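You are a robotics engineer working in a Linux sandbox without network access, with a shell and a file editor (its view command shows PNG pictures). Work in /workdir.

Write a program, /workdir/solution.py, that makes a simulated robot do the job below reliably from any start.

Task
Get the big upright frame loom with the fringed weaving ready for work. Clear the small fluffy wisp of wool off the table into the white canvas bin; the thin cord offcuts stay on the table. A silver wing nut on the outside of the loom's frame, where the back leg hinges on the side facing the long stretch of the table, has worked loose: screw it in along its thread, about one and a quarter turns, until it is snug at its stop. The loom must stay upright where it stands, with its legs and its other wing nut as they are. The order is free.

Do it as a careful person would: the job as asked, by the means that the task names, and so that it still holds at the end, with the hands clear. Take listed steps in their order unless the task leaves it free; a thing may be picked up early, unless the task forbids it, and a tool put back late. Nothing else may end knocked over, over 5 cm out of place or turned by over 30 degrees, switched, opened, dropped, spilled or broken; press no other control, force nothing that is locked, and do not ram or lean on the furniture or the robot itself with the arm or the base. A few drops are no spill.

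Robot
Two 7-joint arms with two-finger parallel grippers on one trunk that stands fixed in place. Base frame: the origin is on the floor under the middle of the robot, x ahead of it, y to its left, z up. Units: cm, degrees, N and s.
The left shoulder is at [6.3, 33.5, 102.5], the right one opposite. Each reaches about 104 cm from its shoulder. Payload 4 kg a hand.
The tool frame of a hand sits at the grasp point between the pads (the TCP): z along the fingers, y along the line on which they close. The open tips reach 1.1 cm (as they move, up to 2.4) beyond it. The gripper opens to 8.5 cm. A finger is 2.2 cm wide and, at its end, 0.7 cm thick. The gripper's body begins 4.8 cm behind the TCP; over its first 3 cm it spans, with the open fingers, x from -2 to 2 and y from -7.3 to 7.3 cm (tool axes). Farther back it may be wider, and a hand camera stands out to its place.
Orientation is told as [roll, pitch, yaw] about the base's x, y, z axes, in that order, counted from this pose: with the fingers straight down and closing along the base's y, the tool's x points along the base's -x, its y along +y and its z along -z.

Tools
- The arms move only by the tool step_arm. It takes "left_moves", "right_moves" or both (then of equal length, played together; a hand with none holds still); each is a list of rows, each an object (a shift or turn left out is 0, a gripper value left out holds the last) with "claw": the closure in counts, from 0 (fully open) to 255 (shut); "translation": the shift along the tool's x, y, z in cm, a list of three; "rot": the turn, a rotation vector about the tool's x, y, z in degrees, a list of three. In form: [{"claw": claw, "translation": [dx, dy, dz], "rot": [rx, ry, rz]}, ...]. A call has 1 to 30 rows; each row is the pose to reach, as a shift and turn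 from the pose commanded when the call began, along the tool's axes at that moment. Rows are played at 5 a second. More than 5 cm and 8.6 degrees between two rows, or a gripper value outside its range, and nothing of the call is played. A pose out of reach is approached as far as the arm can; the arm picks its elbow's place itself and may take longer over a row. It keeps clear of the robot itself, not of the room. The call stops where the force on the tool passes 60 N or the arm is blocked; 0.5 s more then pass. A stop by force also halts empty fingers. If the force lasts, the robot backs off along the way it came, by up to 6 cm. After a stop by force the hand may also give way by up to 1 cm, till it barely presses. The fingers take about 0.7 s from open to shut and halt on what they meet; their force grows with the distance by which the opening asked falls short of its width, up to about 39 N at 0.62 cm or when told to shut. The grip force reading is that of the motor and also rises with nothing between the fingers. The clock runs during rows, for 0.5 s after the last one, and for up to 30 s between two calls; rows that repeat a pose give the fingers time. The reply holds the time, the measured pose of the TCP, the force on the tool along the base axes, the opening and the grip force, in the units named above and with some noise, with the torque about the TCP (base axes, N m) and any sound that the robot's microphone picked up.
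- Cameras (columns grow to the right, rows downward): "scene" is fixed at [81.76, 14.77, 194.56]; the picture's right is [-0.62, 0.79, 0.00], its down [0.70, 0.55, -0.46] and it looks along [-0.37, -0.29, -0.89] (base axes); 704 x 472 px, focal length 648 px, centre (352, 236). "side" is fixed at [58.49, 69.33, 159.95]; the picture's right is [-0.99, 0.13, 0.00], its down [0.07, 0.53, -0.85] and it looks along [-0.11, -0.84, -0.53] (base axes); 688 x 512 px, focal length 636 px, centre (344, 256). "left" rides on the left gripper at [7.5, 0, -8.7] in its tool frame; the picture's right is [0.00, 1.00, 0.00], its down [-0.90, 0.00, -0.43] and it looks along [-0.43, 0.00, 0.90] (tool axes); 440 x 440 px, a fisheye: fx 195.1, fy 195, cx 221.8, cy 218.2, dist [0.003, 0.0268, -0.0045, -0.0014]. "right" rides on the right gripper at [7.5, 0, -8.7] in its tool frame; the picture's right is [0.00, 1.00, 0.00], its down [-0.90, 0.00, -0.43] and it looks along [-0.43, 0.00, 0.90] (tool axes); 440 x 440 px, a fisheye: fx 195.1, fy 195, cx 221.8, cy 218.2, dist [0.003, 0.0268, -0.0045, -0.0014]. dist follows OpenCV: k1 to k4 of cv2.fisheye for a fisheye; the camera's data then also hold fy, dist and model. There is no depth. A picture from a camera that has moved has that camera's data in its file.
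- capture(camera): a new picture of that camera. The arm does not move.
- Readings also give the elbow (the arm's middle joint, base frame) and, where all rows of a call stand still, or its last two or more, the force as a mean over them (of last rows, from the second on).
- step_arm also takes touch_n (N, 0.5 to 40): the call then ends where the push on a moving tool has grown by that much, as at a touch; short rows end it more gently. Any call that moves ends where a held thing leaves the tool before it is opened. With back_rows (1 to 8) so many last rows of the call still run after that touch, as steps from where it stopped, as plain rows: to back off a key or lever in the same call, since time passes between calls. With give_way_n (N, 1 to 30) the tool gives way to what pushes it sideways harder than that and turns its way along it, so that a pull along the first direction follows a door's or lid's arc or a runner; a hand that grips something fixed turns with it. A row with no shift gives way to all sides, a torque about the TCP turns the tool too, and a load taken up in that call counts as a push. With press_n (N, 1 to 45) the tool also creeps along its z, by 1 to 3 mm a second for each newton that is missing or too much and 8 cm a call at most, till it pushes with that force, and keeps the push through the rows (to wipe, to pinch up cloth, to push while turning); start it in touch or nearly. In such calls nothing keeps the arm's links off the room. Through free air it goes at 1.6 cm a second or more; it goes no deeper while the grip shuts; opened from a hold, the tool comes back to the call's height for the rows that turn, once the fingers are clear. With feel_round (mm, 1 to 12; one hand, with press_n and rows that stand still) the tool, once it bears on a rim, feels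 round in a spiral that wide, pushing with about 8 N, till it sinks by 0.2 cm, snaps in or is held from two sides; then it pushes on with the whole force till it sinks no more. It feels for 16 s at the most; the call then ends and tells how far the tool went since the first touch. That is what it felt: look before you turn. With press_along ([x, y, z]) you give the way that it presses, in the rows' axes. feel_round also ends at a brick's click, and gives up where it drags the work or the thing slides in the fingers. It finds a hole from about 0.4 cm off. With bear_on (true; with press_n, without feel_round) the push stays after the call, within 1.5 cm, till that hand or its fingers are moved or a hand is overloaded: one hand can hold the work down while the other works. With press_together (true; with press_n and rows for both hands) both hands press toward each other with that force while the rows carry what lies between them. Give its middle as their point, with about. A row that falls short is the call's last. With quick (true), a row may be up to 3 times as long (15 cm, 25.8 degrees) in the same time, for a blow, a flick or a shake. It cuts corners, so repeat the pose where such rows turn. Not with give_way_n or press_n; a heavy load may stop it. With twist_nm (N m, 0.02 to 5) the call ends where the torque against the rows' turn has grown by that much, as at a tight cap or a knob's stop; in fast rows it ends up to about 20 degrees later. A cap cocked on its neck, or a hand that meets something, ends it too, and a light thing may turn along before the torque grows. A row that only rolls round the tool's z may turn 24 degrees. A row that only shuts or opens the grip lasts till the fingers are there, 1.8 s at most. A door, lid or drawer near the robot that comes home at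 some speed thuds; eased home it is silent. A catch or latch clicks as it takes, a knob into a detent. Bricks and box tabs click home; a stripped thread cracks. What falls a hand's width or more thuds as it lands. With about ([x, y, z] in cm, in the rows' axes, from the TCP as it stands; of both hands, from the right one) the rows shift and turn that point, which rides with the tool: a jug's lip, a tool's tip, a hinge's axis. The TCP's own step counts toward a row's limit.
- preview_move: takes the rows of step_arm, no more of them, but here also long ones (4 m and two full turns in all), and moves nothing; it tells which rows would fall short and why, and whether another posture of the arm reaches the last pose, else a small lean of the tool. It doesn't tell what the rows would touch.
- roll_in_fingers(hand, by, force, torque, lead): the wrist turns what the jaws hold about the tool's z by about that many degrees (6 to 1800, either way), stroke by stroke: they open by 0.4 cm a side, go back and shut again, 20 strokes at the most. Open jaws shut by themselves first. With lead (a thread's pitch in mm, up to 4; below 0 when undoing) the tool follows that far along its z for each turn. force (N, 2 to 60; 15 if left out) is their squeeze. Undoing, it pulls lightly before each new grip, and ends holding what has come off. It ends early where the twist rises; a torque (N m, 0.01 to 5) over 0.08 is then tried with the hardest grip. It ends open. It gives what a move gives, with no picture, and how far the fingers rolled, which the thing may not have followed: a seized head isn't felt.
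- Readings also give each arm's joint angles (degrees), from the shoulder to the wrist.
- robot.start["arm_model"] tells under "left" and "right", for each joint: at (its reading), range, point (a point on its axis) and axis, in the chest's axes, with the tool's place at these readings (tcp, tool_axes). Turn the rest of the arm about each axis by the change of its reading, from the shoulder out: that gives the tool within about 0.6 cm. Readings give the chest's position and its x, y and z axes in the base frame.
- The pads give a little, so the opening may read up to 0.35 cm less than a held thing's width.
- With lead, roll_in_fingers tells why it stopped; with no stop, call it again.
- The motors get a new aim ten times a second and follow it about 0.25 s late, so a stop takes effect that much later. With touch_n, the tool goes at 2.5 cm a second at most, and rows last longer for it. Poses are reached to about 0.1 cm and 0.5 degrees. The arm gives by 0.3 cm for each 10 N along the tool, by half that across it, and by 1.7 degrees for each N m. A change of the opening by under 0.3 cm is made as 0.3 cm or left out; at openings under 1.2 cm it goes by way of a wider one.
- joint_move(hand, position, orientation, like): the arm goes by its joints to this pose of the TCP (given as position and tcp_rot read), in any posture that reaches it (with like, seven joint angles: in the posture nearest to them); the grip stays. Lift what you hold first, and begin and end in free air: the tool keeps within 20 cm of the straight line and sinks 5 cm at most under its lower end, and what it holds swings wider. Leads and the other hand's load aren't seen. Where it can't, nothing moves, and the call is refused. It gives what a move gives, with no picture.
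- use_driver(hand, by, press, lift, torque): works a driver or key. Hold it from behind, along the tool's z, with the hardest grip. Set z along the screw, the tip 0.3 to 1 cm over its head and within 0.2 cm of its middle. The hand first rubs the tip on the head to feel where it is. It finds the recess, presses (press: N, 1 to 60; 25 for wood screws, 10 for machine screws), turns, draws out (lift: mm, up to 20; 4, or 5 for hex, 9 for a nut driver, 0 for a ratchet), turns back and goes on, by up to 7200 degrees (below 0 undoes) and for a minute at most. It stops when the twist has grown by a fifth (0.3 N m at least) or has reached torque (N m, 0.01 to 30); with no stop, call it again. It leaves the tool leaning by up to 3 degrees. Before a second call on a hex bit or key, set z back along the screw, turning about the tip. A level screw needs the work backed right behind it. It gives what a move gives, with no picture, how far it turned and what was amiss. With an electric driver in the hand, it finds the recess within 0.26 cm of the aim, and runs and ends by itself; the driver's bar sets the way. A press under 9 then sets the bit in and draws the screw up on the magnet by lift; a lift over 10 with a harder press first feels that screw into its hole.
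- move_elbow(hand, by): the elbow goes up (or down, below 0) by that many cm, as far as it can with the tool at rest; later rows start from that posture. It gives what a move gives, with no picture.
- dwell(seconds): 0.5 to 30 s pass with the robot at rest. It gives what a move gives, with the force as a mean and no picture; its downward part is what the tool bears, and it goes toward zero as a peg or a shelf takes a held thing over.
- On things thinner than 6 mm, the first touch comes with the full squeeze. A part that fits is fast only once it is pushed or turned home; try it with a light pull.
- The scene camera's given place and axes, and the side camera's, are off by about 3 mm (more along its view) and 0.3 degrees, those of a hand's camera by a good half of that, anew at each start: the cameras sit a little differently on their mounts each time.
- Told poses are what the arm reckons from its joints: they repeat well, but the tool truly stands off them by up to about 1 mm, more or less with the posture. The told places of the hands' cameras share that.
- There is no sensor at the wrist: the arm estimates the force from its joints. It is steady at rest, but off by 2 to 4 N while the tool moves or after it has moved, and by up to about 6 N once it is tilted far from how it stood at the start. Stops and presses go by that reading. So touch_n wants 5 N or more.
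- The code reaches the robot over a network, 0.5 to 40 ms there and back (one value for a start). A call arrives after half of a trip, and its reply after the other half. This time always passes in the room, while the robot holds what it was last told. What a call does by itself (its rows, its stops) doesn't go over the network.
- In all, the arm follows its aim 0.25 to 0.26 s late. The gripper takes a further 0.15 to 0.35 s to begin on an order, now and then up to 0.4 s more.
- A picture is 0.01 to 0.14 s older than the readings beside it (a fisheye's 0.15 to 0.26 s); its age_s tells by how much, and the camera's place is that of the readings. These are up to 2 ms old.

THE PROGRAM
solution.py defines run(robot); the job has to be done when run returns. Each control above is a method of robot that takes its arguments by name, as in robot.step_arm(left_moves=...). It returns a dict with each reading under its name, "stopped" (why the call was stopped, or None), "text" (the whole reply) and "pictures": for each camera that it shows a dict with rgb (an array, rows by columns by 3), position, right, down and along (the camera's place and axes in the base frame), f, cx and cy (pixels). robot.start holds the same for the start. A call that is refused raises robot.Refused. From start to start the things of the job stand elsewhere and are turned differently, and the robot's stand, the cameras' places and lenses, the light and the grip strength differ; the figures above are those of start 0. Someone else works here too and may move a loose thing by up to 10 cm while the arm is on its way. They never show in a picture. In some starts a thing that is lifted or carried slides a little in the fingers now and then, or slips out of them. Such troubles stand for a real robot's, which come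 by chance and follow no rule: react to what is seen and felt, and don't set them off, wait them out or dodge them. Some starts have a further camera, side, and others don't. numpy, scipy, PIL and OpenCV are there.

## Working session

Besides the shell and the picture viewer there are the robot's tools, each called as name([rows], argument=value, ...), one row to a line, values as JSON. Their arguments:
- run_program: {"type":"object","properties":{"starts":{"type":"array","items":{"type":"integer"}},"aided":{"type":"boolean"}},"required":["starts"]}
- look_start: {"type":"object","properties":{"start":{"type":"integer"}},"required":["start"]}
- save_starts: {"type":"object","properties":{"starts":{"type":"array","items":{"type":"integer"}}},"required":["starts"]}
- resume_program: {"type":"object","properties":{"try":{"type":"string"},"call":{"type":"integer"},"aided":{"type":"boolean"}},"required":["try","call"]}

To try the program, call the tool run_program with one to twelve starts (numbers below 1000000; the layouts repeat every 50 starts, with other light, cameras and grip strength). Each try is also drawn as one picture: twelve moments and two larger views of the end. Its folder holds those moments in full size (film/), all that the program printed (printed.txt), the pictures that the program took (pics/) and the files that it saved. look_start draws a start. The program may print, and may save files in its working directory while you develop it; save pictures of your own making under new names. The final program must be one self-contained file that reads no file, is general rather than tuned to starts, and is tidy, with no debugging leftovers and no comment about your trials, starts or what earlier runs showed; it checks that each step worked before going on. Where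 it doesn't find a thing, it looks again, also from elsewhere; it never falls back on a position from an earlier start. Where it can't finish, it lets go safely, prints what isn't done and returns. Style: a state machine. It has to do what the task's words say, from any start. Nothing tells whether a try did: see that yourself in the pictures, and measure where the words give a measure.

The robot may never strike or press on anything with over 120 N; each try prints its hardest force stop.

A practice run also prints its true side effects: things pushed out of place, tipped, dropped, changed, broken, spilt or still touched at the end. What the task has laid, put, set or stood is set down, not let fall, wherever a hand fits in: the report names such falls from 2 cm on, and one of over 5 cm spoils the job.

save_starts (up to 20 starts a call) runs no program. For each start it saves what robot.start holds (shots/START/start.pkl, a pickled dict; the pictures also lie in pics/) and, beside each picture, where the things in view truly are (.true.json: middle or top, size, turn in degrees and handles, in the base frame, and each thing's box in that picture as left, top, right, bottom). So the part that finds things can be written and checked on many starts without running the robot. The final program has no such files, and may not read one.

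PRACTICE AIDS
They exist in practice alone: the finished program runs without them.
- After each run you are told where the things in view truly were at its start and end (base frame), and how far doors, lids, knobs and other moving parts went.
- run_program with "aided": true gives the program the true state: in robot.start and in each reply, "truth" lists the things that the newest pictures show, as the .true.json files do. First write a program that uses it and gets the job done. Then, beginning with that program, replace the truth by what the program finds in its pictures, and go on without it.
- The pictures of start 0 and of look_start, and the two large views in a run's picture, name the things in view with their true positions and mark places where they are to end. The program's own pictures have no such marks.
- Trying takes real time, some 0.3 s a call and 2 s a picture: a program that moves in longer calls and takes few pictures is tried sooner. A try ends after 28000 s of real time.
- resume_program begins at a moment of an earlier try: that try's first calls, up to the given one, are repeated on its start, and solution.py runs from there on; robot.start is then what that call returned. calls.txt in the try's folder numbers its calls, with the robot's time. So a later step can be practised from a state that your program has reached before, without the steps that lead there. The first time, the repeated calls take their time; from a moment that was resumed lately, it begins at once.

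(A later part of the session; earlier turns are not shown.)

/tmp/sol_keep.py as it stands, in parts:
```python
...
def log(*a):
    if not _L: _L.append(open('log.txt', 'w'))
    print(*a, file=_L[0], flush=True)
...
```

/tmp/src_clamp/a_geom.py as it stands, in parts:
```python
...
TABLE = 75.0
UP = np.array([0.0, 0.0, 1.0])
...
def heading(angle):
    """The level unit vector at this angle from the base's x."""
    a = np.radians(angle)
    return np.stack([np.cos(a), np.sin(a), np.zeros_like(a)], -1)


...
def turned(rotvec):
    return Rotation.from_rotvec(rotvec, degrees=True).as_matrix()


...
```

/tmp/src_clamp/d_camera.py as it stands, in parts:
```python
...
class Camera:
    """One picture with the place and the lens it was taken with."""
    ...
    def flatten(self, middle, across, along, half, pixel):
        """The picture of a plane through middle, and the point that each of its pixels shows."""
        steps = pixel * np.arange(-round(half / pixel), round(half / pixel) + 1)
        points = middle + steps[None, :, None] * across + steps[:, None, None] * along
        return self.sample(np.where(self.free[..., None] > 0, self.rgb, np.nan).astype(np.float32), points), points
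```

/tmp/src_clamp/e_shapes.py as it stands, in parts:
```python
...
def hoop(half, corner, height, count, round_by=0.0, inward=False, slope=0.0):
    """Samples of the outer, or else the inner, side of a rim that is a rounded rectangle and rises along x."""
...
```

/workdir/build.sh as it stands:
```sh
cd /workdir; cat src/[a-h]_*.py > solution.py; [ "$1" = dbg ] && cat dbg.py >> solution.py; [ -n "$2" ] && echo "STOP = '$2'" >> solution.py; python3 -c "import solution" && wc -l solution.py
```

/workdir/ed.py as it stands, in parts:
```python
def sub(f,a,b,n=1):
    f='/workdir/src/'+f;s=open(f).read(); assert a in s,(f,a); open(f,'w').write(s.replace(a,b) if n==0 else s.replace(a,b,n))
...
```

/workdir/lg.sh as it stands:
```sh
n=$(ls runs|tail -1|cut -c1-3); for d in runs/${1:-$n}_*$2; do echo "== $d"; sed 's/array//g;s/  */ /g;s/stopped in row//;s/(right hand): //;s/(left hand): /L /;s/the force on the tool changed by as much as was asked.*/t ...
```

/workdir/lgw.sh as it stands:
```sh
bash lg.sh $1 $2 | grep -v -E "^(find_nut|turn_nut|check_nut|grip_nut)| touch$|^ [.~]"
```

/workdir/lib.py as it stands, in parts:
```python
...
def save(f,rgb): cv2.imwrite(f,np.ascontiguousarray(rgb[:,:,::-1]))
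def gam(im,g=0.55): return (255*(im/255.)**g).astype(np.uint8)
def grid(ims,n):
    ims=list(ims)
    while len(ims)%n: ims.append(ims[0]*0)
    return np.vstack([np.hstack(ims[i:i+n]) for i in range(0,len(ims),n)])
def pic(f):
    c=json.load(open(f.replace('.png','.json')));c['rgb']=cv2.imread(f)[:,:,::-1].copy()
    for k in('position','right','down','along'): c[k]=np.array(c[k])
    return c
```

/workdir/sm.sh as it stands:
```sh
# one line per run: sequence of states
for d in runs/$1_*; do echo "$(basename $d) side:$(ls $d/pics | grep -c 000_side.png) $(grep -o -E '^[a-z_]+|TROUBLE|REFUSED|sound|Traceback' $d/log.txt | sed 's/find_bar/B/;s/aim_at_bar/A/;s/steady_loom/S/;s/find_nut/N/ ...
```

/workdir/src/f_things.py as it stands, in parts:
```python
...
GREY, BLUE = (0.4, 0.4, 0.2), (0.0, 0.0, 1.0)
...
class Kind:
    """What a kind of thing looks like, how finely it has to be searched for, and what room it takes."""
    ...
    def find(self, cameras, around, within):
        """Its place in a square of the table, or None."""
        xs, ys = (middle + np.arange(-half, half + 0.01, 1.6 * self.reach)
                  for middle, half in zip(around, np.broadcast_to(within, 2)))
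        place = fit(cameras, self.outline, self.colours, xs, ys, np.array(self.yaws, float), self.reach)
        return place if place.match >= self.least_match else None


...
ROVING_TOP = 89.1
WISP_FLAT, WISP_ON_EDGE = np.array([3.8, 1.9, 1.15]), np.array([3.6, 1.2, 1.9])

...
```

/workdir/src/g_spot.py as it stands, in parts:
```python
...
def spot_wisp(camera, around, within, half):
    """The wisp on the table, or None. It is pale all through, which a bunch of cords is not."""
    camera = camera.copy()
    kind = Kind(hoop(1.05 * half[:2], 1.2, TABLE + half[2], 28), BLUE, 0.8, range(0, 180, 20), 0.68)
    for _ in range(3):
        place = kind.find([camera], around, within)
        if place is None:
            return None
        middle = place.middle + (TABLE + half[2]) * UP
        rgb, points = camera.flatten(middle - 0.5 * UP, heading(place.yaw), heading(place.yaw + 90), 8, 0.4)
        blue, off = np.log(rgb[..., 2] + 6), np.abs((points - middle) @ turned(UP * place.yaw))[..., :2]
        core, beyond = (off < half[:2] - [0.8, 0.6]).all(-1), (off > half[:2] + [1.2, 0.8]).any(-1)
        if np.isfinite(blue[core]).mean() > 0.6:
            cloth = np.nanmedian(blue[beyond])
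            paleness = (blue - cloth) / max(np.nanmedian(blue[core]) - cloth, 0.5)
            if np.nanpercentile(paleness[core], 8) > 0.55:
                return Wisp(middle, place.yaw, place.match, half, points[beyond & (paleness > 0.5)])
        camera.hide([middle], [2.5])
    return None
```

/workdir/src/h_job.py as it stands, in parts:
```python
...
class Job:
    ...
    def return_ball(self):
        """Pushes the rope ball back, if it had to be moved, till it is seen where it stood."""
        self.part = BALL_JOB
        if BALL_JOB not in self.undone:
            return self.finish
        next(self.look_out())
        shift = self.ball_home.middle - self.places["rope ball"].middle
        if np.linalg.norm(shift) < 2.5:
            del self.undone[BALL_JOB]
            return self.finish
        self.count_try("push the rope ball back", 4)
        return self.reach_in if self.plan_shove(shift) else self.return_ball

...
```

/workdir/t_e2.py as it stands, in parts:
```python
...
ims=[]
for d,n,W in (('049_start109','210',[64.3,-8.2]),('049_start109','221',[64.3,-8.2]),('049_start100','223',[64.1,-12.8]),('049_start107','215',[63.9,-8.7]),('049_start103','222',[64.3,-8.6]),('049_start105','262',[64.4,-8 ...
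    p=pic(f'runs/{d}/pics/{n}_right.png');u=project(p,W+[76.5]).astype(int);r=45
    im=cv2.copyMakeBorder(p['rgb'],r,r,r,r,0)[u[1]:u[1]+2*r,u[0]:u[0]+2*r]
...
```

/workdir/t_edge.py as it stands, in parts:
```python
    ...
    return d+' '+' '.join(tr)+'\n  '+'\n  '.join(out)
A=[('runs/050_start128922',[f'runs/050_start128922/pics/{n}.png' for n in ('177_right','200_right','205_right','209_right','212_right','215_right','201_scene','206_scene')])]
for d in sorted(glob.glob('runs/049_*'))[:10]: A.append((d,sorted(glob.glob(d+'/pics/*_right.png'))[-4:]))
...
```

```bash
cd /workdir; cat > t_e3.py <<'E'
from t_route import *
from lib import *
np.set_printoptions(precision=2)
C=[('050_start128922',n,[76.7,-22.9]) for n in ('200','205','212')]+[('049_start109','210',[64.3,-8.2]),('049_start109','218',[64.3,-8.2]),('049_start109','221',[64.3,-8.2]),('049_start100','223',[64.1,-12.8]),('049_start107','215',[63.9,-8.7]),('049_start107','223',[63.9,-8.7]),('049_start103','222',[64.3,-8.6]),('049_start105','262',[64.4,-8.2]),('049_start105','246',[64.4,-8.2])]
for d,n,W in C:
    c=Camera(pic(f'runs/{d}/pics/{n}_right.png'));o=f'{d} {n}'
    for half,dz in (([3.4,1.4,1.9],.5),([3.4,1.4,1.9],0),([3.4,1.4,2.2],0.5)):
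        half=np.array(half)
        k=Kind(hoop(half[:2]*1.05,1.2,TABLE+half[2],28),BLUE,.8,range(0,180,20),0.)
        p=k.find([c],W,3);m=p.middle+(75+half[2])*UP
        rgb,pts=c.flatten(m-dz*UP,heading(p.yaw),heading(p.yaw+90),8,0.4)
        blue,off=np.log(rgb[...,2]+6),np.abs((pts-m)@turned(UP*p.yaw))[...,:2]
        core,bey=(off<half[:2]-[.8,.5]).all(-1),(off>half[:2]+[1.2,.8]).any(-1)
        cl=np.nanmedian(blue[bey]);pal=(blue-cl)/max(np.nanmedian(blue[core])-cl,.5)
        o+=' | %s m%.2f p%.2f'%(m[:2],p.match,np.nanpercentile(pal[core],8))
    print(o)
E
OMP_NUM_THREADS=1 python3 t_e3.py
```

```text
050_start128922 200 | [ 76.91 -22.62] m0.90 p0.66 | [ 76.91 -22.62] m0.90 p0.69 | [ 76.94 -22.5 ] m0.89 p0.65
050_start128922 205 | [ 76.67 -23.79] m0.95 p0.73 | [ 76.67 -23.79] m0.95 p0.81 | [ 76.61 -23.66] m0.95 p0.74
050_start128922 212 | [ 76.9  -23.23] m0.87 p0.62 | [ 76.9  -23.23] m0.87 p0.68 | [ 76.87 -23.13] m0.87 p0.64
049_start109 210 | [64.51 -8.48] m0.62 p-0.25 | [64.51 -8.48] m0.62 p-0.30 | [64.54 -8.47] m0.60 p-0.27
049_start109 218 | [64.54 -8.52] m0.66 p-0.17 | [64.54 -8.52] m0.66 p-0.17 | [64.67 -8.59] m0.59 p-0.19
049_start109 221 | [64.15 -8.05] m0.86 p0.05 | [64.15 -8.05] m0.86 p-0.18 | [64.11 -7.94] m0.86 p0.06
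049_start100 223 | [ 64.26 -12.9 ] m0.81 p-0.06 | [ 64.26 -12.9 ] m0.81 p-0.24 | [ 64.21 -12.83] m0.81 p-0.04
049_start107 215 | [64.11 -8.9 ] m0.70 p-0.11 | [64.11 -8.9 ] m0.70 p-0.13 | [64.11 -8.88] m0.69 p-0.11
049_start107 223 | [63.99 -8.59] m0.75 p-0.04 | [63.99 -8.59] m0.75 p-0.05 | [64.05 -8.55] m0.74 p-0.05
049_start103 222 | [64.8  -9.14] m0.59 p-0.47 | [64.8  -9.14] m0.59 p-0.49 | [64.77 -9.17] m0.59 p-0.50
049_start105 262 | [64.84 -8.54] m0.65 p-0.26 | [64.84 -8.54] m0.65 p-0.25 | [64.88 -8.52] m0.65 p-0.24
049_start105 246 | [64.91 -8.41] m0.60 p-0.31 | [64.91 -8.41] m0.60 p-0.33 | [64.93 -8.38] m0.59 p-0.32
```

```bash
cd /workdir; cat > /tmp/e.py <<'E'
from ed import *
sub('f_things.py','np.array([3.6, 1.2, 1.9])','np.array([3.4, 1.4, 1.9])')
sub('g_spot.py','[0.8, 0.6]).all','[0.8, 0.5]).all')
sub('h_job.py','if np.linalg.norm(shift) < 2.5:','if np.linalg.norm(shift) < 3.5:')
E
PYTHONPATH=. python3 /tmp/e.py; grep -h "^grip_wisp" runs/0[345]*/log.txt | sed 's/.* w\([0-9.]*\) .*/\1/' | sort -n | tr '\n' ' '; echo; grep -l "left the tool" runs/0[345]*/log.txt; ls runs/050_start128922; grep -n "" runs/050_start128922/calls.txt | sed -n 160,174p | cut -c1-260
```

```text
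1.71 1.71 1.75 1.76 1.77 1.77 1.78 1.79 1.79 1.80 1.84 1.85 1.85 1.85 1.85 1.87 1.89 1.89 1.92 1.92 1.95 1.96 1.96 2.12 2.21 2.23 2.31 2.36 2.88 3.52 3.56 3.89 5.04 
runs/038_start13/log.txt
runs/038_start6/log.txt
runs/039_start5/log.txt
runs/048_start75/log.txt
runs/048_start83/log.txt
runs/049_start100/log.txt
runs/049_start101/log.txt
runs/049_start105/log.txt
runs/050_start128922/log.txt
runs/050_start577019/log.txt
calls.txt
film
film.png
log.txt
pics
printed.txt
solution.py
160:160 210.7 s step_arm
161:161 211.9 s step_arm
162:162 213.1 s step_arm
163:163 213.8 s step_arm
164:164 214.6 s step_arm
165:165 215.4 s step_arm
166:166 216.1 s step_arm
167:167 217.8 s step_arm
168:168 222.9 s joint_move
169:169 224.8 s joint_move
170:170 226.5 s joint_move
171:171 227.6 s dwell
172:172 227.6 s capture
173:173 227.6 s capture
174:174 229.3 s step_arm
```

```bash
cd /workdir; for d in 038_start13 038_start6 039_start5 048_start75 048_start83 049_start100 049_start101 049_start105 050_start577019; do echo "== $d"; grep -E -A2 -B1 "left the tool" runs/$d/log.txt | cut -c1-150; done; grep -E "^grip_wisp.* w(2\.[3-9]|[345])" runs/0[345]*/log.txt | cut -c1-150
```

```text
== 038_start13
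     . 98 20 62.1 [52.1, -14.3, 112.7] 48.5 2.87 0.1 -0.12 [51.23, -11.52, 112.8]
   ! 98 step_arm stopped in row 4 (left hand): the held thing left the tool; the commanded pose is now the measured one
     . 99 -20 62.1 [52.1, -14.2, 112.7] 48.5 1.96 0.1 -0.04 [51.2, -11.51, 112.8]
turn_nut #101 t138 cpu0  wg -146 turned 368 true 62.1
--
     . 240 3 61.8 [50.6, -13.9, 115.0] 50.7 2.13 3.3 0.04 [51.26, -11.74, 112.74]
   ! 240 step_arm stopped in row 1 (left hand): the held thing left the tool; the commanded pose is now the measured one
     . 241 -20 61.8 [51.0, -13.9, 114.8] 50.7 1.99 0.1 -0.01 [51.39, -11.64, 112.6]
   ! 241 step_arm stopped in row 5 (left hand): the held thing left the tool; the commanded pose is now the measured one
   ~ 242 frame loom [ 47.  -36.7 103.8] F [-1.6 -1.5 -9.2] [-1.3 -1.4  0. ] T [ 3.7  0.  -0.9]
   ~ 243 right loom leg [49.1] F [0.3 0.8 1. ] [-1.4  1.3 -5.4] T [ 1.9 -1.5 -1.2]
--
     . 363 -20 -0.1 [51.5, -14.3, 112.8] 50.7 2.27 0.5 -0.13 [51.22, -11.96, 112.82]
   ! 363 step_arm stopped in row 4 (left hand): the held thing left the tool; the commanded pose is now the measured one
   ~ 364 right loom leg [48.1] F [-0.8 -1.1 -0.3] [-3.7 -0.4 -2.8] T [-0.5 -0.8 -0.1]
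turn_nut #365 t386 cpu0  wg -246 turned 628 true -0.1
== 038_start6
     . 84 -20 89.2 [61.5, -19.3, 112.6] 48.8 1.96 0.0 0.2 [61.39, -16.55, 112.84]
   ! 84 step_arm stopped in row 4 (left hand): the held thing left the tool; the commanded pose is now the measured one
turn_nut #86 t127 cpu0  wg -264 turned 250 true 89.2
check_nut #89 t130 cpu0  wg -154 turned 360 true 89.2
--
     . 99 20 76.0 [62.6, -19.3, 112.6] 49.4 1.96 0.3 -0.02 [61.38, -16.45, 112.4]
   ! 99 step_arm stopped in row 4 (left hand): the held thing left the tool; the commanded pose is now the measured one
     . 100 -20 76.0 [62.6, -19.3, 112.6] 49.4 1.96 1.6 0.05 [61.27, -16.47, 112.6]
turn_nut #102 t148 cpu0  wg -154 turned 360 true 76.1
== 039_start5
reach_in #156 t278 cpu2 
   ! 159 step_arm stopped in row 1 (right hand): the held thing left the tool; the commanded pose is now the measured one
grip_wisp #163 t288 cpu0 at [ 86.9 -11.1  90.2] w1.89 true [90.1, -10.6, 88.9] -165.0 5
carry_wisp #171 t300 cpu4 at [ 51.5  13.2 107.2] w1.89 true [52.0, 15.4, 104.4] -99.0 26
== 048_start75
reach_in #151 t213 cpu0 
   ! 154 step_arm stopped in row 1 (right hand): the held thing left the tool; the commanded pose is now the measured one
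grip_wisp #158 t222 cpu0 at [ 78.7 -20.9  89.8] w2.31 true [79.3, -21.7, 87.8] -171.0 12
carry_wisp #165 t233 cpu3 at [ 50.9  12.8 107.3] w1.83 true [50.7, 13.0, 104.9] -103.0 13
== 048_start83
reach_in #149 t211 cpu0 
   ! 153 step_arm stopped in row 1 (right hand): the held thing left the tool; the commanded pose is now the measured one
grip_wisp #156 t219 cpu0 at [ 86.6 -25.8  88.7] w1.85 true [88.6, -27.7, 87.4] -32.0 15
carry_wisp #163 t229 cpu3 at [ 56.5  13.5 107.1] w1.85 true [57.0, 15.2, 104.6] 69.0 21
== 049_start100
reach_in #154 t214 cpu0 
   ! 157 step_arm stopped in row 1 (right hand): the held thing left the tool; the commanded pose is now the measured one
grip_wisp #161 t222 cpu0 at [ 80.9 -26.9  88.6] w1.79 true [82.1, -29.5, 87.2] 106.0 7
carry_wisp #168 t236 cpu4 at [ 51.    7.8 107. ] w1.76 true [50.8, 10.4, 105.0] -88.0 6
== 049_start101
reach_in #155 t223 cpu0 
   ! 158 step_arm stopped in row 1 (right hand): the held thing left the tool; the commanded pose is now the measured one
grip_wisp #161 t230 cpu0 at [ 74.5 -24.   88. ] w1.76 true [74.6, -23.9, 86.5] 103.0 11
carry_wisp #168 t246 cpu3 at [ 46.4  12.7 106.9] w1.76 true [47.0, 12.5, 105.6] -55.0 14
== 049_start105
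reach_in #172 t285 cpu3 
   ! 176 step_arm stopped in row 1 (right hand): the held thing left the tool; the commanded pose is now the measured one
grip_wisp #179 t294 cpu0 at [ 87.1 -12.2  92.2] w2.12 true [88.4, -12.5, 90.5] -161.0 11
carry_wisp #187 t307 cpu4 at [ 51.6  12.6 107. ] w2.12 true [51.5, 13.1, 104.9] -94.0 26
== 050_start577019
reach_in #164 t255 cpu0 
   ! 166 step_arm stopped in row 1 (right hand): the held thing left the tool; the commanded pose is now the measured one
grip_wisp #171 t263 cpu0 at [ 84.7 -22.3  88.9] w3.52 true [85.9, -24.3, 87.6] 32.0 10
carry_wisp #177 t274 cpu3 at [ 57.   17.  107.1] w3.52 true [57.3, 17.9, 104.7] 150.0 25
runs/038_start6/log.txt:grip_wisp #558 t606 cpu0 at [75.9 -8.5 89.5] w2.88 true [76.2, -8.3, 87.9] -81.0 10
runs/038_start6/log.txt:grip_wisp #604 t685 cpu0 at [ 84.8 -27.1  88.8] w5.04 true [56.4, 13.2, 90.2] 52.0 0
runs/039_start6/log.txt:grip_wisp #141 t218 cpu0 at [76.2 -8.  89.1] w2.36 true [76.0, -7.3, 87.5] -65.0 8
runs/048_start75/log.txt:grip_wisp #158 t222 cpu0 at [ 78.7 -20.9  89.8] w2.31 true [79.3, -21.7, 87.8] -171.0 12
runs/049_start112/log.txt:grip_wisp #192 t325 cpu0 at [ 77.8 -16.1  90.8] w3.89 true [78.0, -17.0, 89.2] -144.0 17
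runs/050_start128922/log.txt:grip_wisp #167 t218 cpu0 at [ 82.9 -15.5  89.2] w3.56 true [83.5, -17.2, 86.7] -155.0 18
runs/050_start577019/log.txt:grip_wisp #171 t263 cpu0 at [ 84.7 -22.3  88.9] w3.52 true [85.9, -24.3, 87.6] 32.0 10
```

```bash
cd /workdir; bash build.sh dbg
```

```text
1526 solution.py
```

run_program(starts=[128922,343821,102,910205,777712,250319], aided=true)

```text
start 128922: the program ran to its end; ended at 302 s after 214 calls; force stops 0; side effects: none; picture: runs/051_start128922/film.png
truly, at the start (base frame, cm): wisp of wool middle [84.9, -16.8, 76.1], turned -158.0 degrees; left wing nut middle [56.4, -13.8, 112.8], turned to 450.0 degrees (shut 0.0, open 450.0); frame loom middle [51.8, -37.5, 102.8], turned -90.0 degrees; chunky yarn ball middle [52.2, 10.2, 91.8], turned -90.0 degrees; left loom leg middle [64.0, -14.9, 95.0], turned to 48.0 degrees (shut 0.0, open 80.0); canvas storage bin middle [52.1, 17.8, 86.5], turned -90.0 degrees; coil of white roving middle [51.6, 14.8, 82.5], turned -90.0 degrees
truly, at the end (base frame, cm): wisp of wool middle [51.7, 17.3, 90.2], turned -116.0 degrees; left wing nut middle [56.4, -13.7, 112.7], turned to -0.0 degrees (shut 0.0, open 450.0); chunky yarn ball middle [52.2, 10.2, 91.8], turned -90.0 degrees; left loom leg middle [64.0, -14.8, 95.0], turned to 48.1 degrees (shut 0.0, open 80.0); coil of white roving middle [51.6, 14.8, 82.5], turned -90.0 degrees; canvas storage bin middle [52.1, 17.8, 86.5], turned -90.0 degrees; bundle of black silk middle [79.7, 22.9, 96.4], turned -110.0 degrees; cotton warp spool middle [42.6, -2.3, 82.5], turned -90.0 degrees; bundle of olive silk middle [88.4, 17.0, 97.6], turned -70.0 degrees; cord offcut middle [59.1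, -0.2, 75.4]; bamboo cane middle [43.0, 3.3, 75.6], turned -90.0 degrees; cord offcut middle [61.8, -1.5, 75.3]; cord offcut middle [66.8, 5.2, 75.1]; cord offcut middle [57.1, -5.5, 75.4]; cord offcut middle [53.8, -6.7, 75.4]; cord offcut middle [64.1, -3.6, 75.5]
truly, parts that move: left wing nut turns from 0 (shut) to 450 (open) degrees: 450 at the start, -0.1 to 450 on the way, -0 at the end; left loom leg turns from 0 (shut) to 80 (open) degrees: 48 at the start, 47.9 to 48.1 on the way, 48.1 at the end; right loom leg turns from 0 (shut) to 80 (open) degrees: 48 at the start, 47.9 to 48.1 on the way, 48.1 at the end; right wing nut turns from 0 (shut) to 450 (open) degrees: 120 at the start, 120 to 120 on the way, 120 at the end

start 343821: the program ran to its end; ended at 373 s after 227 calls; force stops 0; side effects: none; picture: runs/051_start343821/film.png
truly, at the start (base frame, cm): wisp of wool middle [94.9, -16.4, 76.1], turned 42.0 degrees; left wing nut middle [56.4, -23.8, 112.8], turned to 450.0 degrees (shut 0.0, open 450.0); chunky yarn ball middle [52.2, 0.2, 91.8], turned -90.0 degrees; frame loom middle [51.8, -47.5, 102.8], turned -90.0 degrees; left loom leg middle [64.0, -24.9, 95.0], turned to 48.0 degrees (shut 0.0, open 80.0); cotton warp spool middle [42.6, -12.3, 82.5], turned -90.0 degrees; canvas storage bin middle [52.1, 7.8, 86.5], turned -90.0 degrees; coil of white roving middle [51.6, 4.8, 82.5], turned -90.0 degrees
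truly, at the end (base frame, cm): wisp of wool middle [51.4, 7.1, 90.2], turned 117.0 degrees; left wing nut middle [56.4, -23.8, 112.7], turned to -0.0 degrees (shut 0.0, open 450.0); left loom leg middle [64.1, -24.9, 95.0], turned to 48.2 degrees (shut 0.0, open 80.0); chunky yarn ball middle [52.2, 0.2, 91.8], turned -90.0 degrees; bundle of black silk middle [79.6, 12.9, 96.4], turned -110.0 degrees; bundle of olive silk middle [88.4, 7.0, 97.6], turned -70.0 degrees; coil of white roving middle [51.6, 4.8, 82.5], turned -90.0 degrees; canvas storage bin middle [52.1, 7.8, 86.5], turned -90.0 degrees; cord offcut middle [64.1, -13.6, 75.5]; cord offcut middle [61.8, -11.5, 75.3]; cord offcut middle [59.1, -10.2, 75.4]; ball of cotton rope middle [82.4, -16.7, 80.7], turned -98.0 degrees; cord offcut middle [66.8, -4.8, 75.1]; cotton warp spool middle [42.6, -12.3, 82.5], turned -90.0 degrees; cord offcut middle [57.1, -15.5, 75.4]; cord offcut middle [53.8, -16.7, 75.4]
truly, parts that move: left wing nut turns from 0 (shut) to 450 (open) degrees: 450 at the start, -0.2 to 450 on the way, -0 at the end; left loom leg turns from 0 (shut) to 80 (open) degrees: 48 at the start, 47.7 to 48.2 on the way, 48.2 at the end; right loom leg turns from 0 (shut) to 80 (open) degrees: 48 at the start, 47.9 to 48.2 on the way, 48.2 at the end; right wing nut turns from 0 (shut) to 450 (open) degrees: 120 at the start, 120 to 120 on the way, 120 at the end

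start 102: the program ran to its end; ended at 272 s after 189 calls; force stops 0; side effects: none; picture: runs/051_start102/film.png
truly, at the start (base frame, cm): wisp of wool middle [77.8, -23.0, 76.1], turned -5.0 degrees; left wing nut middle [56.4, -18.8, 112.8], turned to 450.0 degrees (shut 0.0, open 450.0); frame loom middle [51.8, -42.5, 102.8], turned -90.0 degrees; chunky yarn ball middle [52.2, 5.2, 91.8], turned -90.0 degrees; left loom leg middle [64.0, -19.9, 95.0], turned to 48.0 degrees (shut 0.0, open 80.0); cotton warp spool middle [42.6, -7.3, 82.5], turned -90.0 degrees; cotton fringe cord middle [37.2, -28.1, 80.8]; cotton fringe cord middle [37.0, -26.3, 80.3]; cotton fringe cord middle [37.3, -29.0, 81.0]; cotton fringe cord middle [36.8, -24.3, 79.8]
truly, at the end (base frame, cm): wisp of wool middle [51.1, 12.6, 90.2], turned 84.0 degrees; left wing nut middle [56.2, -18.7, 112.7], turned to -0.0 degrees (shut 0.0, open 450.0); chunky yarn ball middle [52.2, 5.2, 91.8], turned -90.0 degrees; left loom leg middle [63.9, -19.7, 95.0], turned to 48.5 degrees (shut 0.0, open 80.0); coil of white roving middle [51.6, 9.8, 82.5], turned -90.0 degrees; canvas storage bin middle [52.1, 12.8, 86.5], turned -90.0 degrees; bundle of black silk middle [79.7, 17.9, 96.4], turned -110.0 degrees; cotton warp spool middle [42.6, -7.3, 82.5], turned -90.0 degrees; bundle of olive silk middle [88.4, 12.0, 97.6], turned -70.0 degrees; cord offcut middle [59.1, -5.2, 75.4]; bamboo cane middle [43.0, -1.7, 75.6], turned -90.0 degrees; cord offcut middle [61.8, -6.5, 75.3]; cord offcut middle [57.1, -10.5, 75.4]; cord offcut middle [66.8, 0.2, 75.1]; cord offcut middle [53.8, -11.7, 75.4]; cord offcut middle [64.1, -8.6, 75.5]
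truly, parts that move: left wing nut turns from 0 (shut) to 450 (open) degrees: 450 at the start, -0.1 to 450 on the way, -0 at the end; left loom leg turns from 0 (shut) to 80 (open) degrees: 48 at the start, 47.9 to 48.5 on the way, 48.5 at the end; right loom leg turns from 0 (shut) to 80 (open) degrees: 48 at the start, 48 to 48.5 on the way, 48.5 at the end; right wing nut turns from 0 (shut) to 450 (open) degrees: 120 at the start, 120 to 120 on the way, 120 at the end

start 910205: the program ran to its end; ended at 391 s after 233 calls; force stops 0; side effects: none; picture: runs/051_start910205/film.png
truly, at the start (base frame, cm): wisp of wool middle [94.2, -9.2, 76.1], turned -120.0 degrees; left wing nut middle [56.4, -18.8, 112.8], turned to 450.0 degrees (shut 0.0, open 450.0); chunky yarn ball middle [52.2, 5.2, 91.8], turned -90.0 degrees; frame loom middle [51.8, -42.5, 102.8], turned -90.0 degrees; left loom leg middle [64.0, -19.9, 95.0], turned to 48.0 degrees (shut 0.0, open 80.0); canvas storage bin middle [52.1, 12.8, 86.5], turned -90.0 degrees
truly, at the end (base frame, cm): wisp of wool middle [51.3, 13.2, 90.2], turned -114.0 degrees; left wing nut middle [56.2, -19.2, 112.7], turned to -0.0 degrees (shut 0.0, open 450.0); left loom leg middle [64.0, -20.2, 94.9], turned to 48.7 degrees (shut 0.0, open 80.0); chunky yarn ball middle [52.2, 5.2, 91.8], turned -90.0 degrees; bundle of black silk middle [79.7, 17.9, 96.4], turned -110.0 degrees; bundle of olive silk middle [88.4, 12.0, 97.6], turned -70.0 degrees; coil of white roving middle [51.6, 9.8, 82.5], turned -90.0 degrees; canvas storage bin middle [52.1, 12.8, 86.5], turned -90.0 degrees; cord offcut middle [64.1, -8.6, 75.5]; cord offcut middle [61.8, -6.5, 75.3];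 cord offcut middle [59.1, -5.2, 75.4]; cord offcut middle [66.8, 0.2, 75.1]; cotton warp spool middle [42.6, -7.3, 82.5], turned -90.0 degrees; cord offcut middle [57.1, -10.5, 75.4]; ball of cotton rope middle [84.0, -11.3, 80.7], turned -99.0 degrees; cord offcut middle [53.8, -11.7, 75.4]
truly, parts that move: left wing nut turns from 0 (shut) to 450 (open) degrees: 450 at the start, -0.1 to 450 on the way, -0 at the end; left loom leg turns from 0 (shut) to 80 (open) degrees: 48 at the start, 48 to 48.7 on the way, 48.7 at the end; right loom leg turns from 0 (shut) to 80 (open) degrees: 48 at the start, 48 to 48.5 on the way, 48.5 at the end; right wing nut turns from 0 (shut) to 450 (open) degrees: 120 at the start, 120 to 120 on the way, 120 at the end

start 777712: the program ran to its end; ended at 318 s after 202 calls; force stops 0; side effects: none; picture: runs/051_start777712/film.png
truly, at the start (base frame, cm): wisp of wool middle [73.8, -20.1, 76.1], turned -165.0 degrees; left wing nut middle [56.4, -13.8, 112.8], turned to 450.0 degrees (shut 0.0, open 450.0); frame loom middle [51.8, -37.5, 102.8], turned -90.0 degrees; chunky yarn ball middle [52.2, 10.2, 91.8], turned -90.0 degrees; left loom leg middle [64.0, -14.9, 95.0], turned to 48.0 degrees (shut 0.0, open 80.0); cotton fringe cord middle [37.2, -23.1, 80.8]; cotton fringe cord middle [37.3, -24.0, 81.0]; cotton fringe cord middle [37.0, -21.3, 80.3]; cotton fringe cord middle [37.1, -26.1, 80.9]; cotton fringe cord middle [36.8, -19.3, 79.8]; canvas storage bin middle [52.1, 17.8, 86.5], turned -90.0 degrees; coil of white roving middle [51.6, 14.8, 82.5], turned -90.0 degrees; cotton warp spool middle [42.6, -2.3, 82.5], turned -90.0 degrees
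truly, at the end (base frame, cm): wisp of wool middle [50.9, 17.5, 90.2], turned -140.0 degrees; left wing nut middle [56.1, -13.2, 112.6], turned to -0.0 degrees (shut 0.0, open 450.0); chunky yarn ball middle [52.2, 10.2, 91.8], turned -90.0 degrees; left loom leg middle [63.9, -14.2, 94.9], turned to 49.4 degrees (shut 0.0, open 80.0); coil of white roving middle [51.6, 14.8, 82.5], turned -90.0 degrees; canvas storage bin middle [52.1, 17.8, 86.5], turned -90.0 degrees; bundle of black silk middle [79.7, 22.9, 96.4], turned -110.0 degrees; cotton warp spool middle [42.6, -2.3, 82.5], turned -90.0 degrees; bundle of olive silk middle [88.4, 17.0, 97.6], turned -70.0 degrees; cord offcut middle [59.1, -0.2, 75.4]; bamboo cane middle [43.0, 3.3, 75.6], turned -90.0 degrees; cord offcut middle [61.8, -1.5, 75.3]; cord offcut middle [66.8, 5.2, 75.1]; cord offcut middle [57.1, -5.5, 75.4]; cord offcut middle [64.1, -3.6, 75.5]; cord offcut middle [53.8, -6.7, 75.4]
truly, parts that move: left wing nut turns from 0 (shut) to 450 (open) degrees: 450 at the start, -0.2 to 450 on the way, -0 at the end; left loom leg turns from 0 (shut) to 80 (open) degrees: 48 at the start, 47.7 to 49.4 on the way, 49.4 at the end; right loom leg turns from 0 (shut) to 80 (open) degrees: 48 at the start, 47.8 to 48.8 on the way, 48.8 at the end; right wing nut turns from 0 (shut) to 450 (open) degrees: 120 at the start, 120 to 120 on the way, 120 at the end

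start 250319: the program ran to its end; ended at 365 s after 216 calls; force stops 0; side effects: none; picture: runs/051_start250319/film.png
truly, at the start (base frame, cm): wisp of wool middle [78.0, -23.2, 76.1], turned 7.0 degrees; left wing nut middle [61.4, -13.8, 112.8], turned to 450.0 degrees (shut 0.0, open 450.0); frame loom middle [56.8, -37.5, 102.8], turned -90.0 degrees; chunky yarn ball middle [57.2, 10.2, 91.8], turned -90.0 degrees; cotton fringe cord middle [42.3, -24.0, 81.0]; cotton fringe cord middle [42.2, -23.1, 80.8]; cotton fringe cord middle [42.0, -21.3, 80.3]; cotton fringe cord middle [42.1, -26.1, 80.9]; cotton fringe cord middle [41.8, -19.3, 79.8]
truly, at the end (base frame, cm): wisp of wool middle [56.8, 18.9, 90.2], turned 79.0 degrees; left wing nut middle [61.4, -13.6, 112.6], turned to -0.0 degrees (shut 0.0, open 450.0); chunky yarn ball middle [57.3, 10.4, 91.8], turned -90.0 degrees; left loom leg middle [69.2, -14.7, 94.9], turned to 49.0 degrees (shut 0.0, open 80.0); coil of white roving middle [56.6, 14.8, 82.5], turned -90.0 degrees; canvas storage bin middle [57.1, 17.8, 86.5], turned -90.0 degrees; bundle of black silk middle [84.7, 22.9, 96.4], turned -110.0 degrees; cotton warp spool middle [47.6, -2.3, 82.5], turned -90.0 degrees; bundle of olive silk middle [93.4, 17.0, 97.6], turned -70.0 degrees; cord offcut middle [64.1, -0.2, 75.4]; bamboo cane middle [48.0, 3.3, 75.6], turned -90.0 degrees; cord offcut middle [66.8, -1.5, 75.3]; cord offcut middle [71.8, 5.2, 75.1]; cord offcut middle [62.1, -5.5, 75.4]; cord offcut middle [58.8, -6.7, 75.4]; cord offcut middle [69.1, -3.6, 75.5]
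truly, parts that move: left wing nut turns from 0 (shut) to 450 (open) degrees: 450 at the start, -0.1 to 450 on the way, -0 at the end; left loom leg turns from 0 (shut) to 80 (open) degrees: 48 at the start, 48 to 49 on the way, 49 at the end; right loom leg turns from 0 (shut) to 80 (open) degrees: 48 at the start, 48 to 49 on the way, 49 at the end; right wing nut turns from 0 (shut) to 450 (open) degrees: 120 at the start, 120 to 120 on the way, 120 at the end
```

```bash
cd /workdir; bash sm.sh 051; grep -h -E "^(grip_wisp|set_down)" runs/051*/log.txt | cut -c1-130; cat runs/051*/printed.txt
```

```text
051_start102 side:1 BASNgtcgtcgtcgtc|FrGCDkFb  [-0.19, 0.05, 0.0] 341.0 231.3 128.5 -0.1 
051_start128922 side:1 BASNgtcgtcgtcgtc|FrGCFrGCDkFb  [-0.22, 0.05, 0.0] 342.1 224.1 129.5 -0.1 
051_start250319 side:1 BASNgtcgtcgtcgtc|Fr(drag)wFr(drag)wFrGCDkFb  [-0.52, 0.04, 0.0] 343.8 234.7 132.7 -0.1 
051_start343821 side:1 BASNgtcgtcgtcgtc|Fr(push)wFrGCDkFbr(push)wb  [0.01, 0.04, 0.0] 340.3 229.8 129.5 -0.1 
051_start777712 side:1 BASNgtcgtcgtcgtc|Fr(drag)wFrGCDkFb  [-0.52, -0.02, 0.0] 337.2 226.0 127.7 -0.1 
051_start910205 side:1 BASNgtcgtcgtcgtc|Fr(push)wFrGCDkFbr(push)wb  [-0.39, -0.08, 0.0] 340.0 232.2 132.4 -0.1 
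grip_wisp #158 t222 cpu0 at [ 76.1 -19.4  89.6] w2.13 true [76.1, -20.1, 88.0] -3.0 18
set_down #171 t248 cpu0 at [ 51.5  12.9 107. ] w5.88 true [51.1, 12.6, 90.2] 84.0 0
grip_wisp #159 t214 cpu0 at [ 82.8 -13.9  89.5] w3.68 true [84.2, -14.3, 87.8] -156.0 15
grip_wisp #183 t253 cpu0 at [ 89.3 -15.2  88.2] w1.76 true [89.2, -14.9, 86.7] 147.0 172
set_down #197 t281 cpu0 at [ 52.6  18.4 106.7] w5.08 true [51.7, 17.3, 90.2] -116.0 180
grip_wisp #189 t321 cpu0 at [ 85.7 -18.   88.7] w1.96 true [87.1, -19.4, 87.3] -40.0 13
set_down #202 t348 cpu0 at [ 56.8  17.7 106.9] w5.44 true [56.8, 18.9, 90.2] 79.0 0
grip_wisp #174 t282 cpu0 at [ 86.3 -18.1  90.9] w2.15 true [86.9, -18.5, 89.2] 20.0 7
set_down #188 t308 cpu0 at [ 51.1   7.1 107.2] w5.89 true [51.4, 7.1, 90.2] 117.0 0
grip_wisp #172 t274 cpu0 at [ 75.7 -14.6  89. ] w1.80 true [74.1, -14.9, 87.1] 175.0 25
set_down #185 t298 cpu0 at [ 51.9  18.9 107.3] w5.12 true [50.9, 17.5, 90.2] -140.0 0
grip_wisp #181 t303 cpu0 at [ 85.8 -12.5  92.1] w1.96 true [88.0, -13.0, 90.4] 176.0 6
set_down #195 t329 cpu0 at [ 51.6  12.7 107.1] w5.40 true [51.3, 13.2, 90.2] -114.0 0
```

```bash
cd /workdir; bash lgw.sh 051 start128922; cat > t_v.py <<'E'
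from lib import *
import sys
ims=[gam(cv2.resize(pic(f)['rgb'],(440,440)),.8) for f in sys.argv[1:]]
save('/tmp/v.png',grid(ims,min(3,len(ims))))
E
ls runs/051_start128922/pics/*.png | tail -16 | xargs -n1 basename | tr '\n' ' '
```

```text
== runs/051_start128922
find_bar #10 t17 cpu3 err [-0.22, 0.13, 0.0]
aim_at_bar #13 t19 err [-0.22, 0.05, 0.0]
find_wisp #143 t189 cpu4 [ 85.1 -16.5] 23 m0.97 lit5 true [84.9, -16.8, 76.1] -158.0 0
choose_reach #143 t189 cpu3 w8.4 grip_wisp room [1.2 1.6 2.1 2.9 3.5 4.4]
reach_in #152 t206 
grip_wisp #159 t214 at [ 82.8 -13.9 89.5] w3.68 true [84.2, -14.3, 87.8] -156.0 15
 ! 160 joint_move stopped the held thing left the tool; the commanded pose is now the measured one
carry_wisp #163 t220 cpu3 at [79.3 -9. 96.2] w0.00 true [93.6, -15.4, 76.1] 163.0 180
find_wisp #168 t225 [ 94.2 -15.3] -13 m0.96 lit4 true [93.6, -15.4, 76.1] 163.0 180
choose_reach #168 t225 cpu4 w6.6 grip_wisp room [0.8 1.1 1.7 2.4 3.3 4.4]
reach_in #177 t244 
grip_wisp #183 t253 at [ 89.3 -15.2 88.2] w1.76 true [89.2, -14.9, 86.7] 147.0 172
carry_wisp #190 t266 cpu3 at [ 52.6 18.5 106.8] w1.76 true [52.1, 17.7, 105.6] -112.0 154
set_down #197 t281 at [ 52.6 18.4 106.7] w5.08 true [51.7, 17.3, 90.2] -116.0 180
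find_wisp #212 t300 cpu2 true [51.7, 17.3, 90.2] -116.0 180
return_ball #212 t300 
159_scene.png 168_right.png 169_scene.png 178_right.png 190_right.png 191_scene.png 195_right.png 196_scene.png 205_right.png 220_right.png 221_scene.png 234_right.png 235_scene.png 238_right.png 241_right.png 244_right.png 
```

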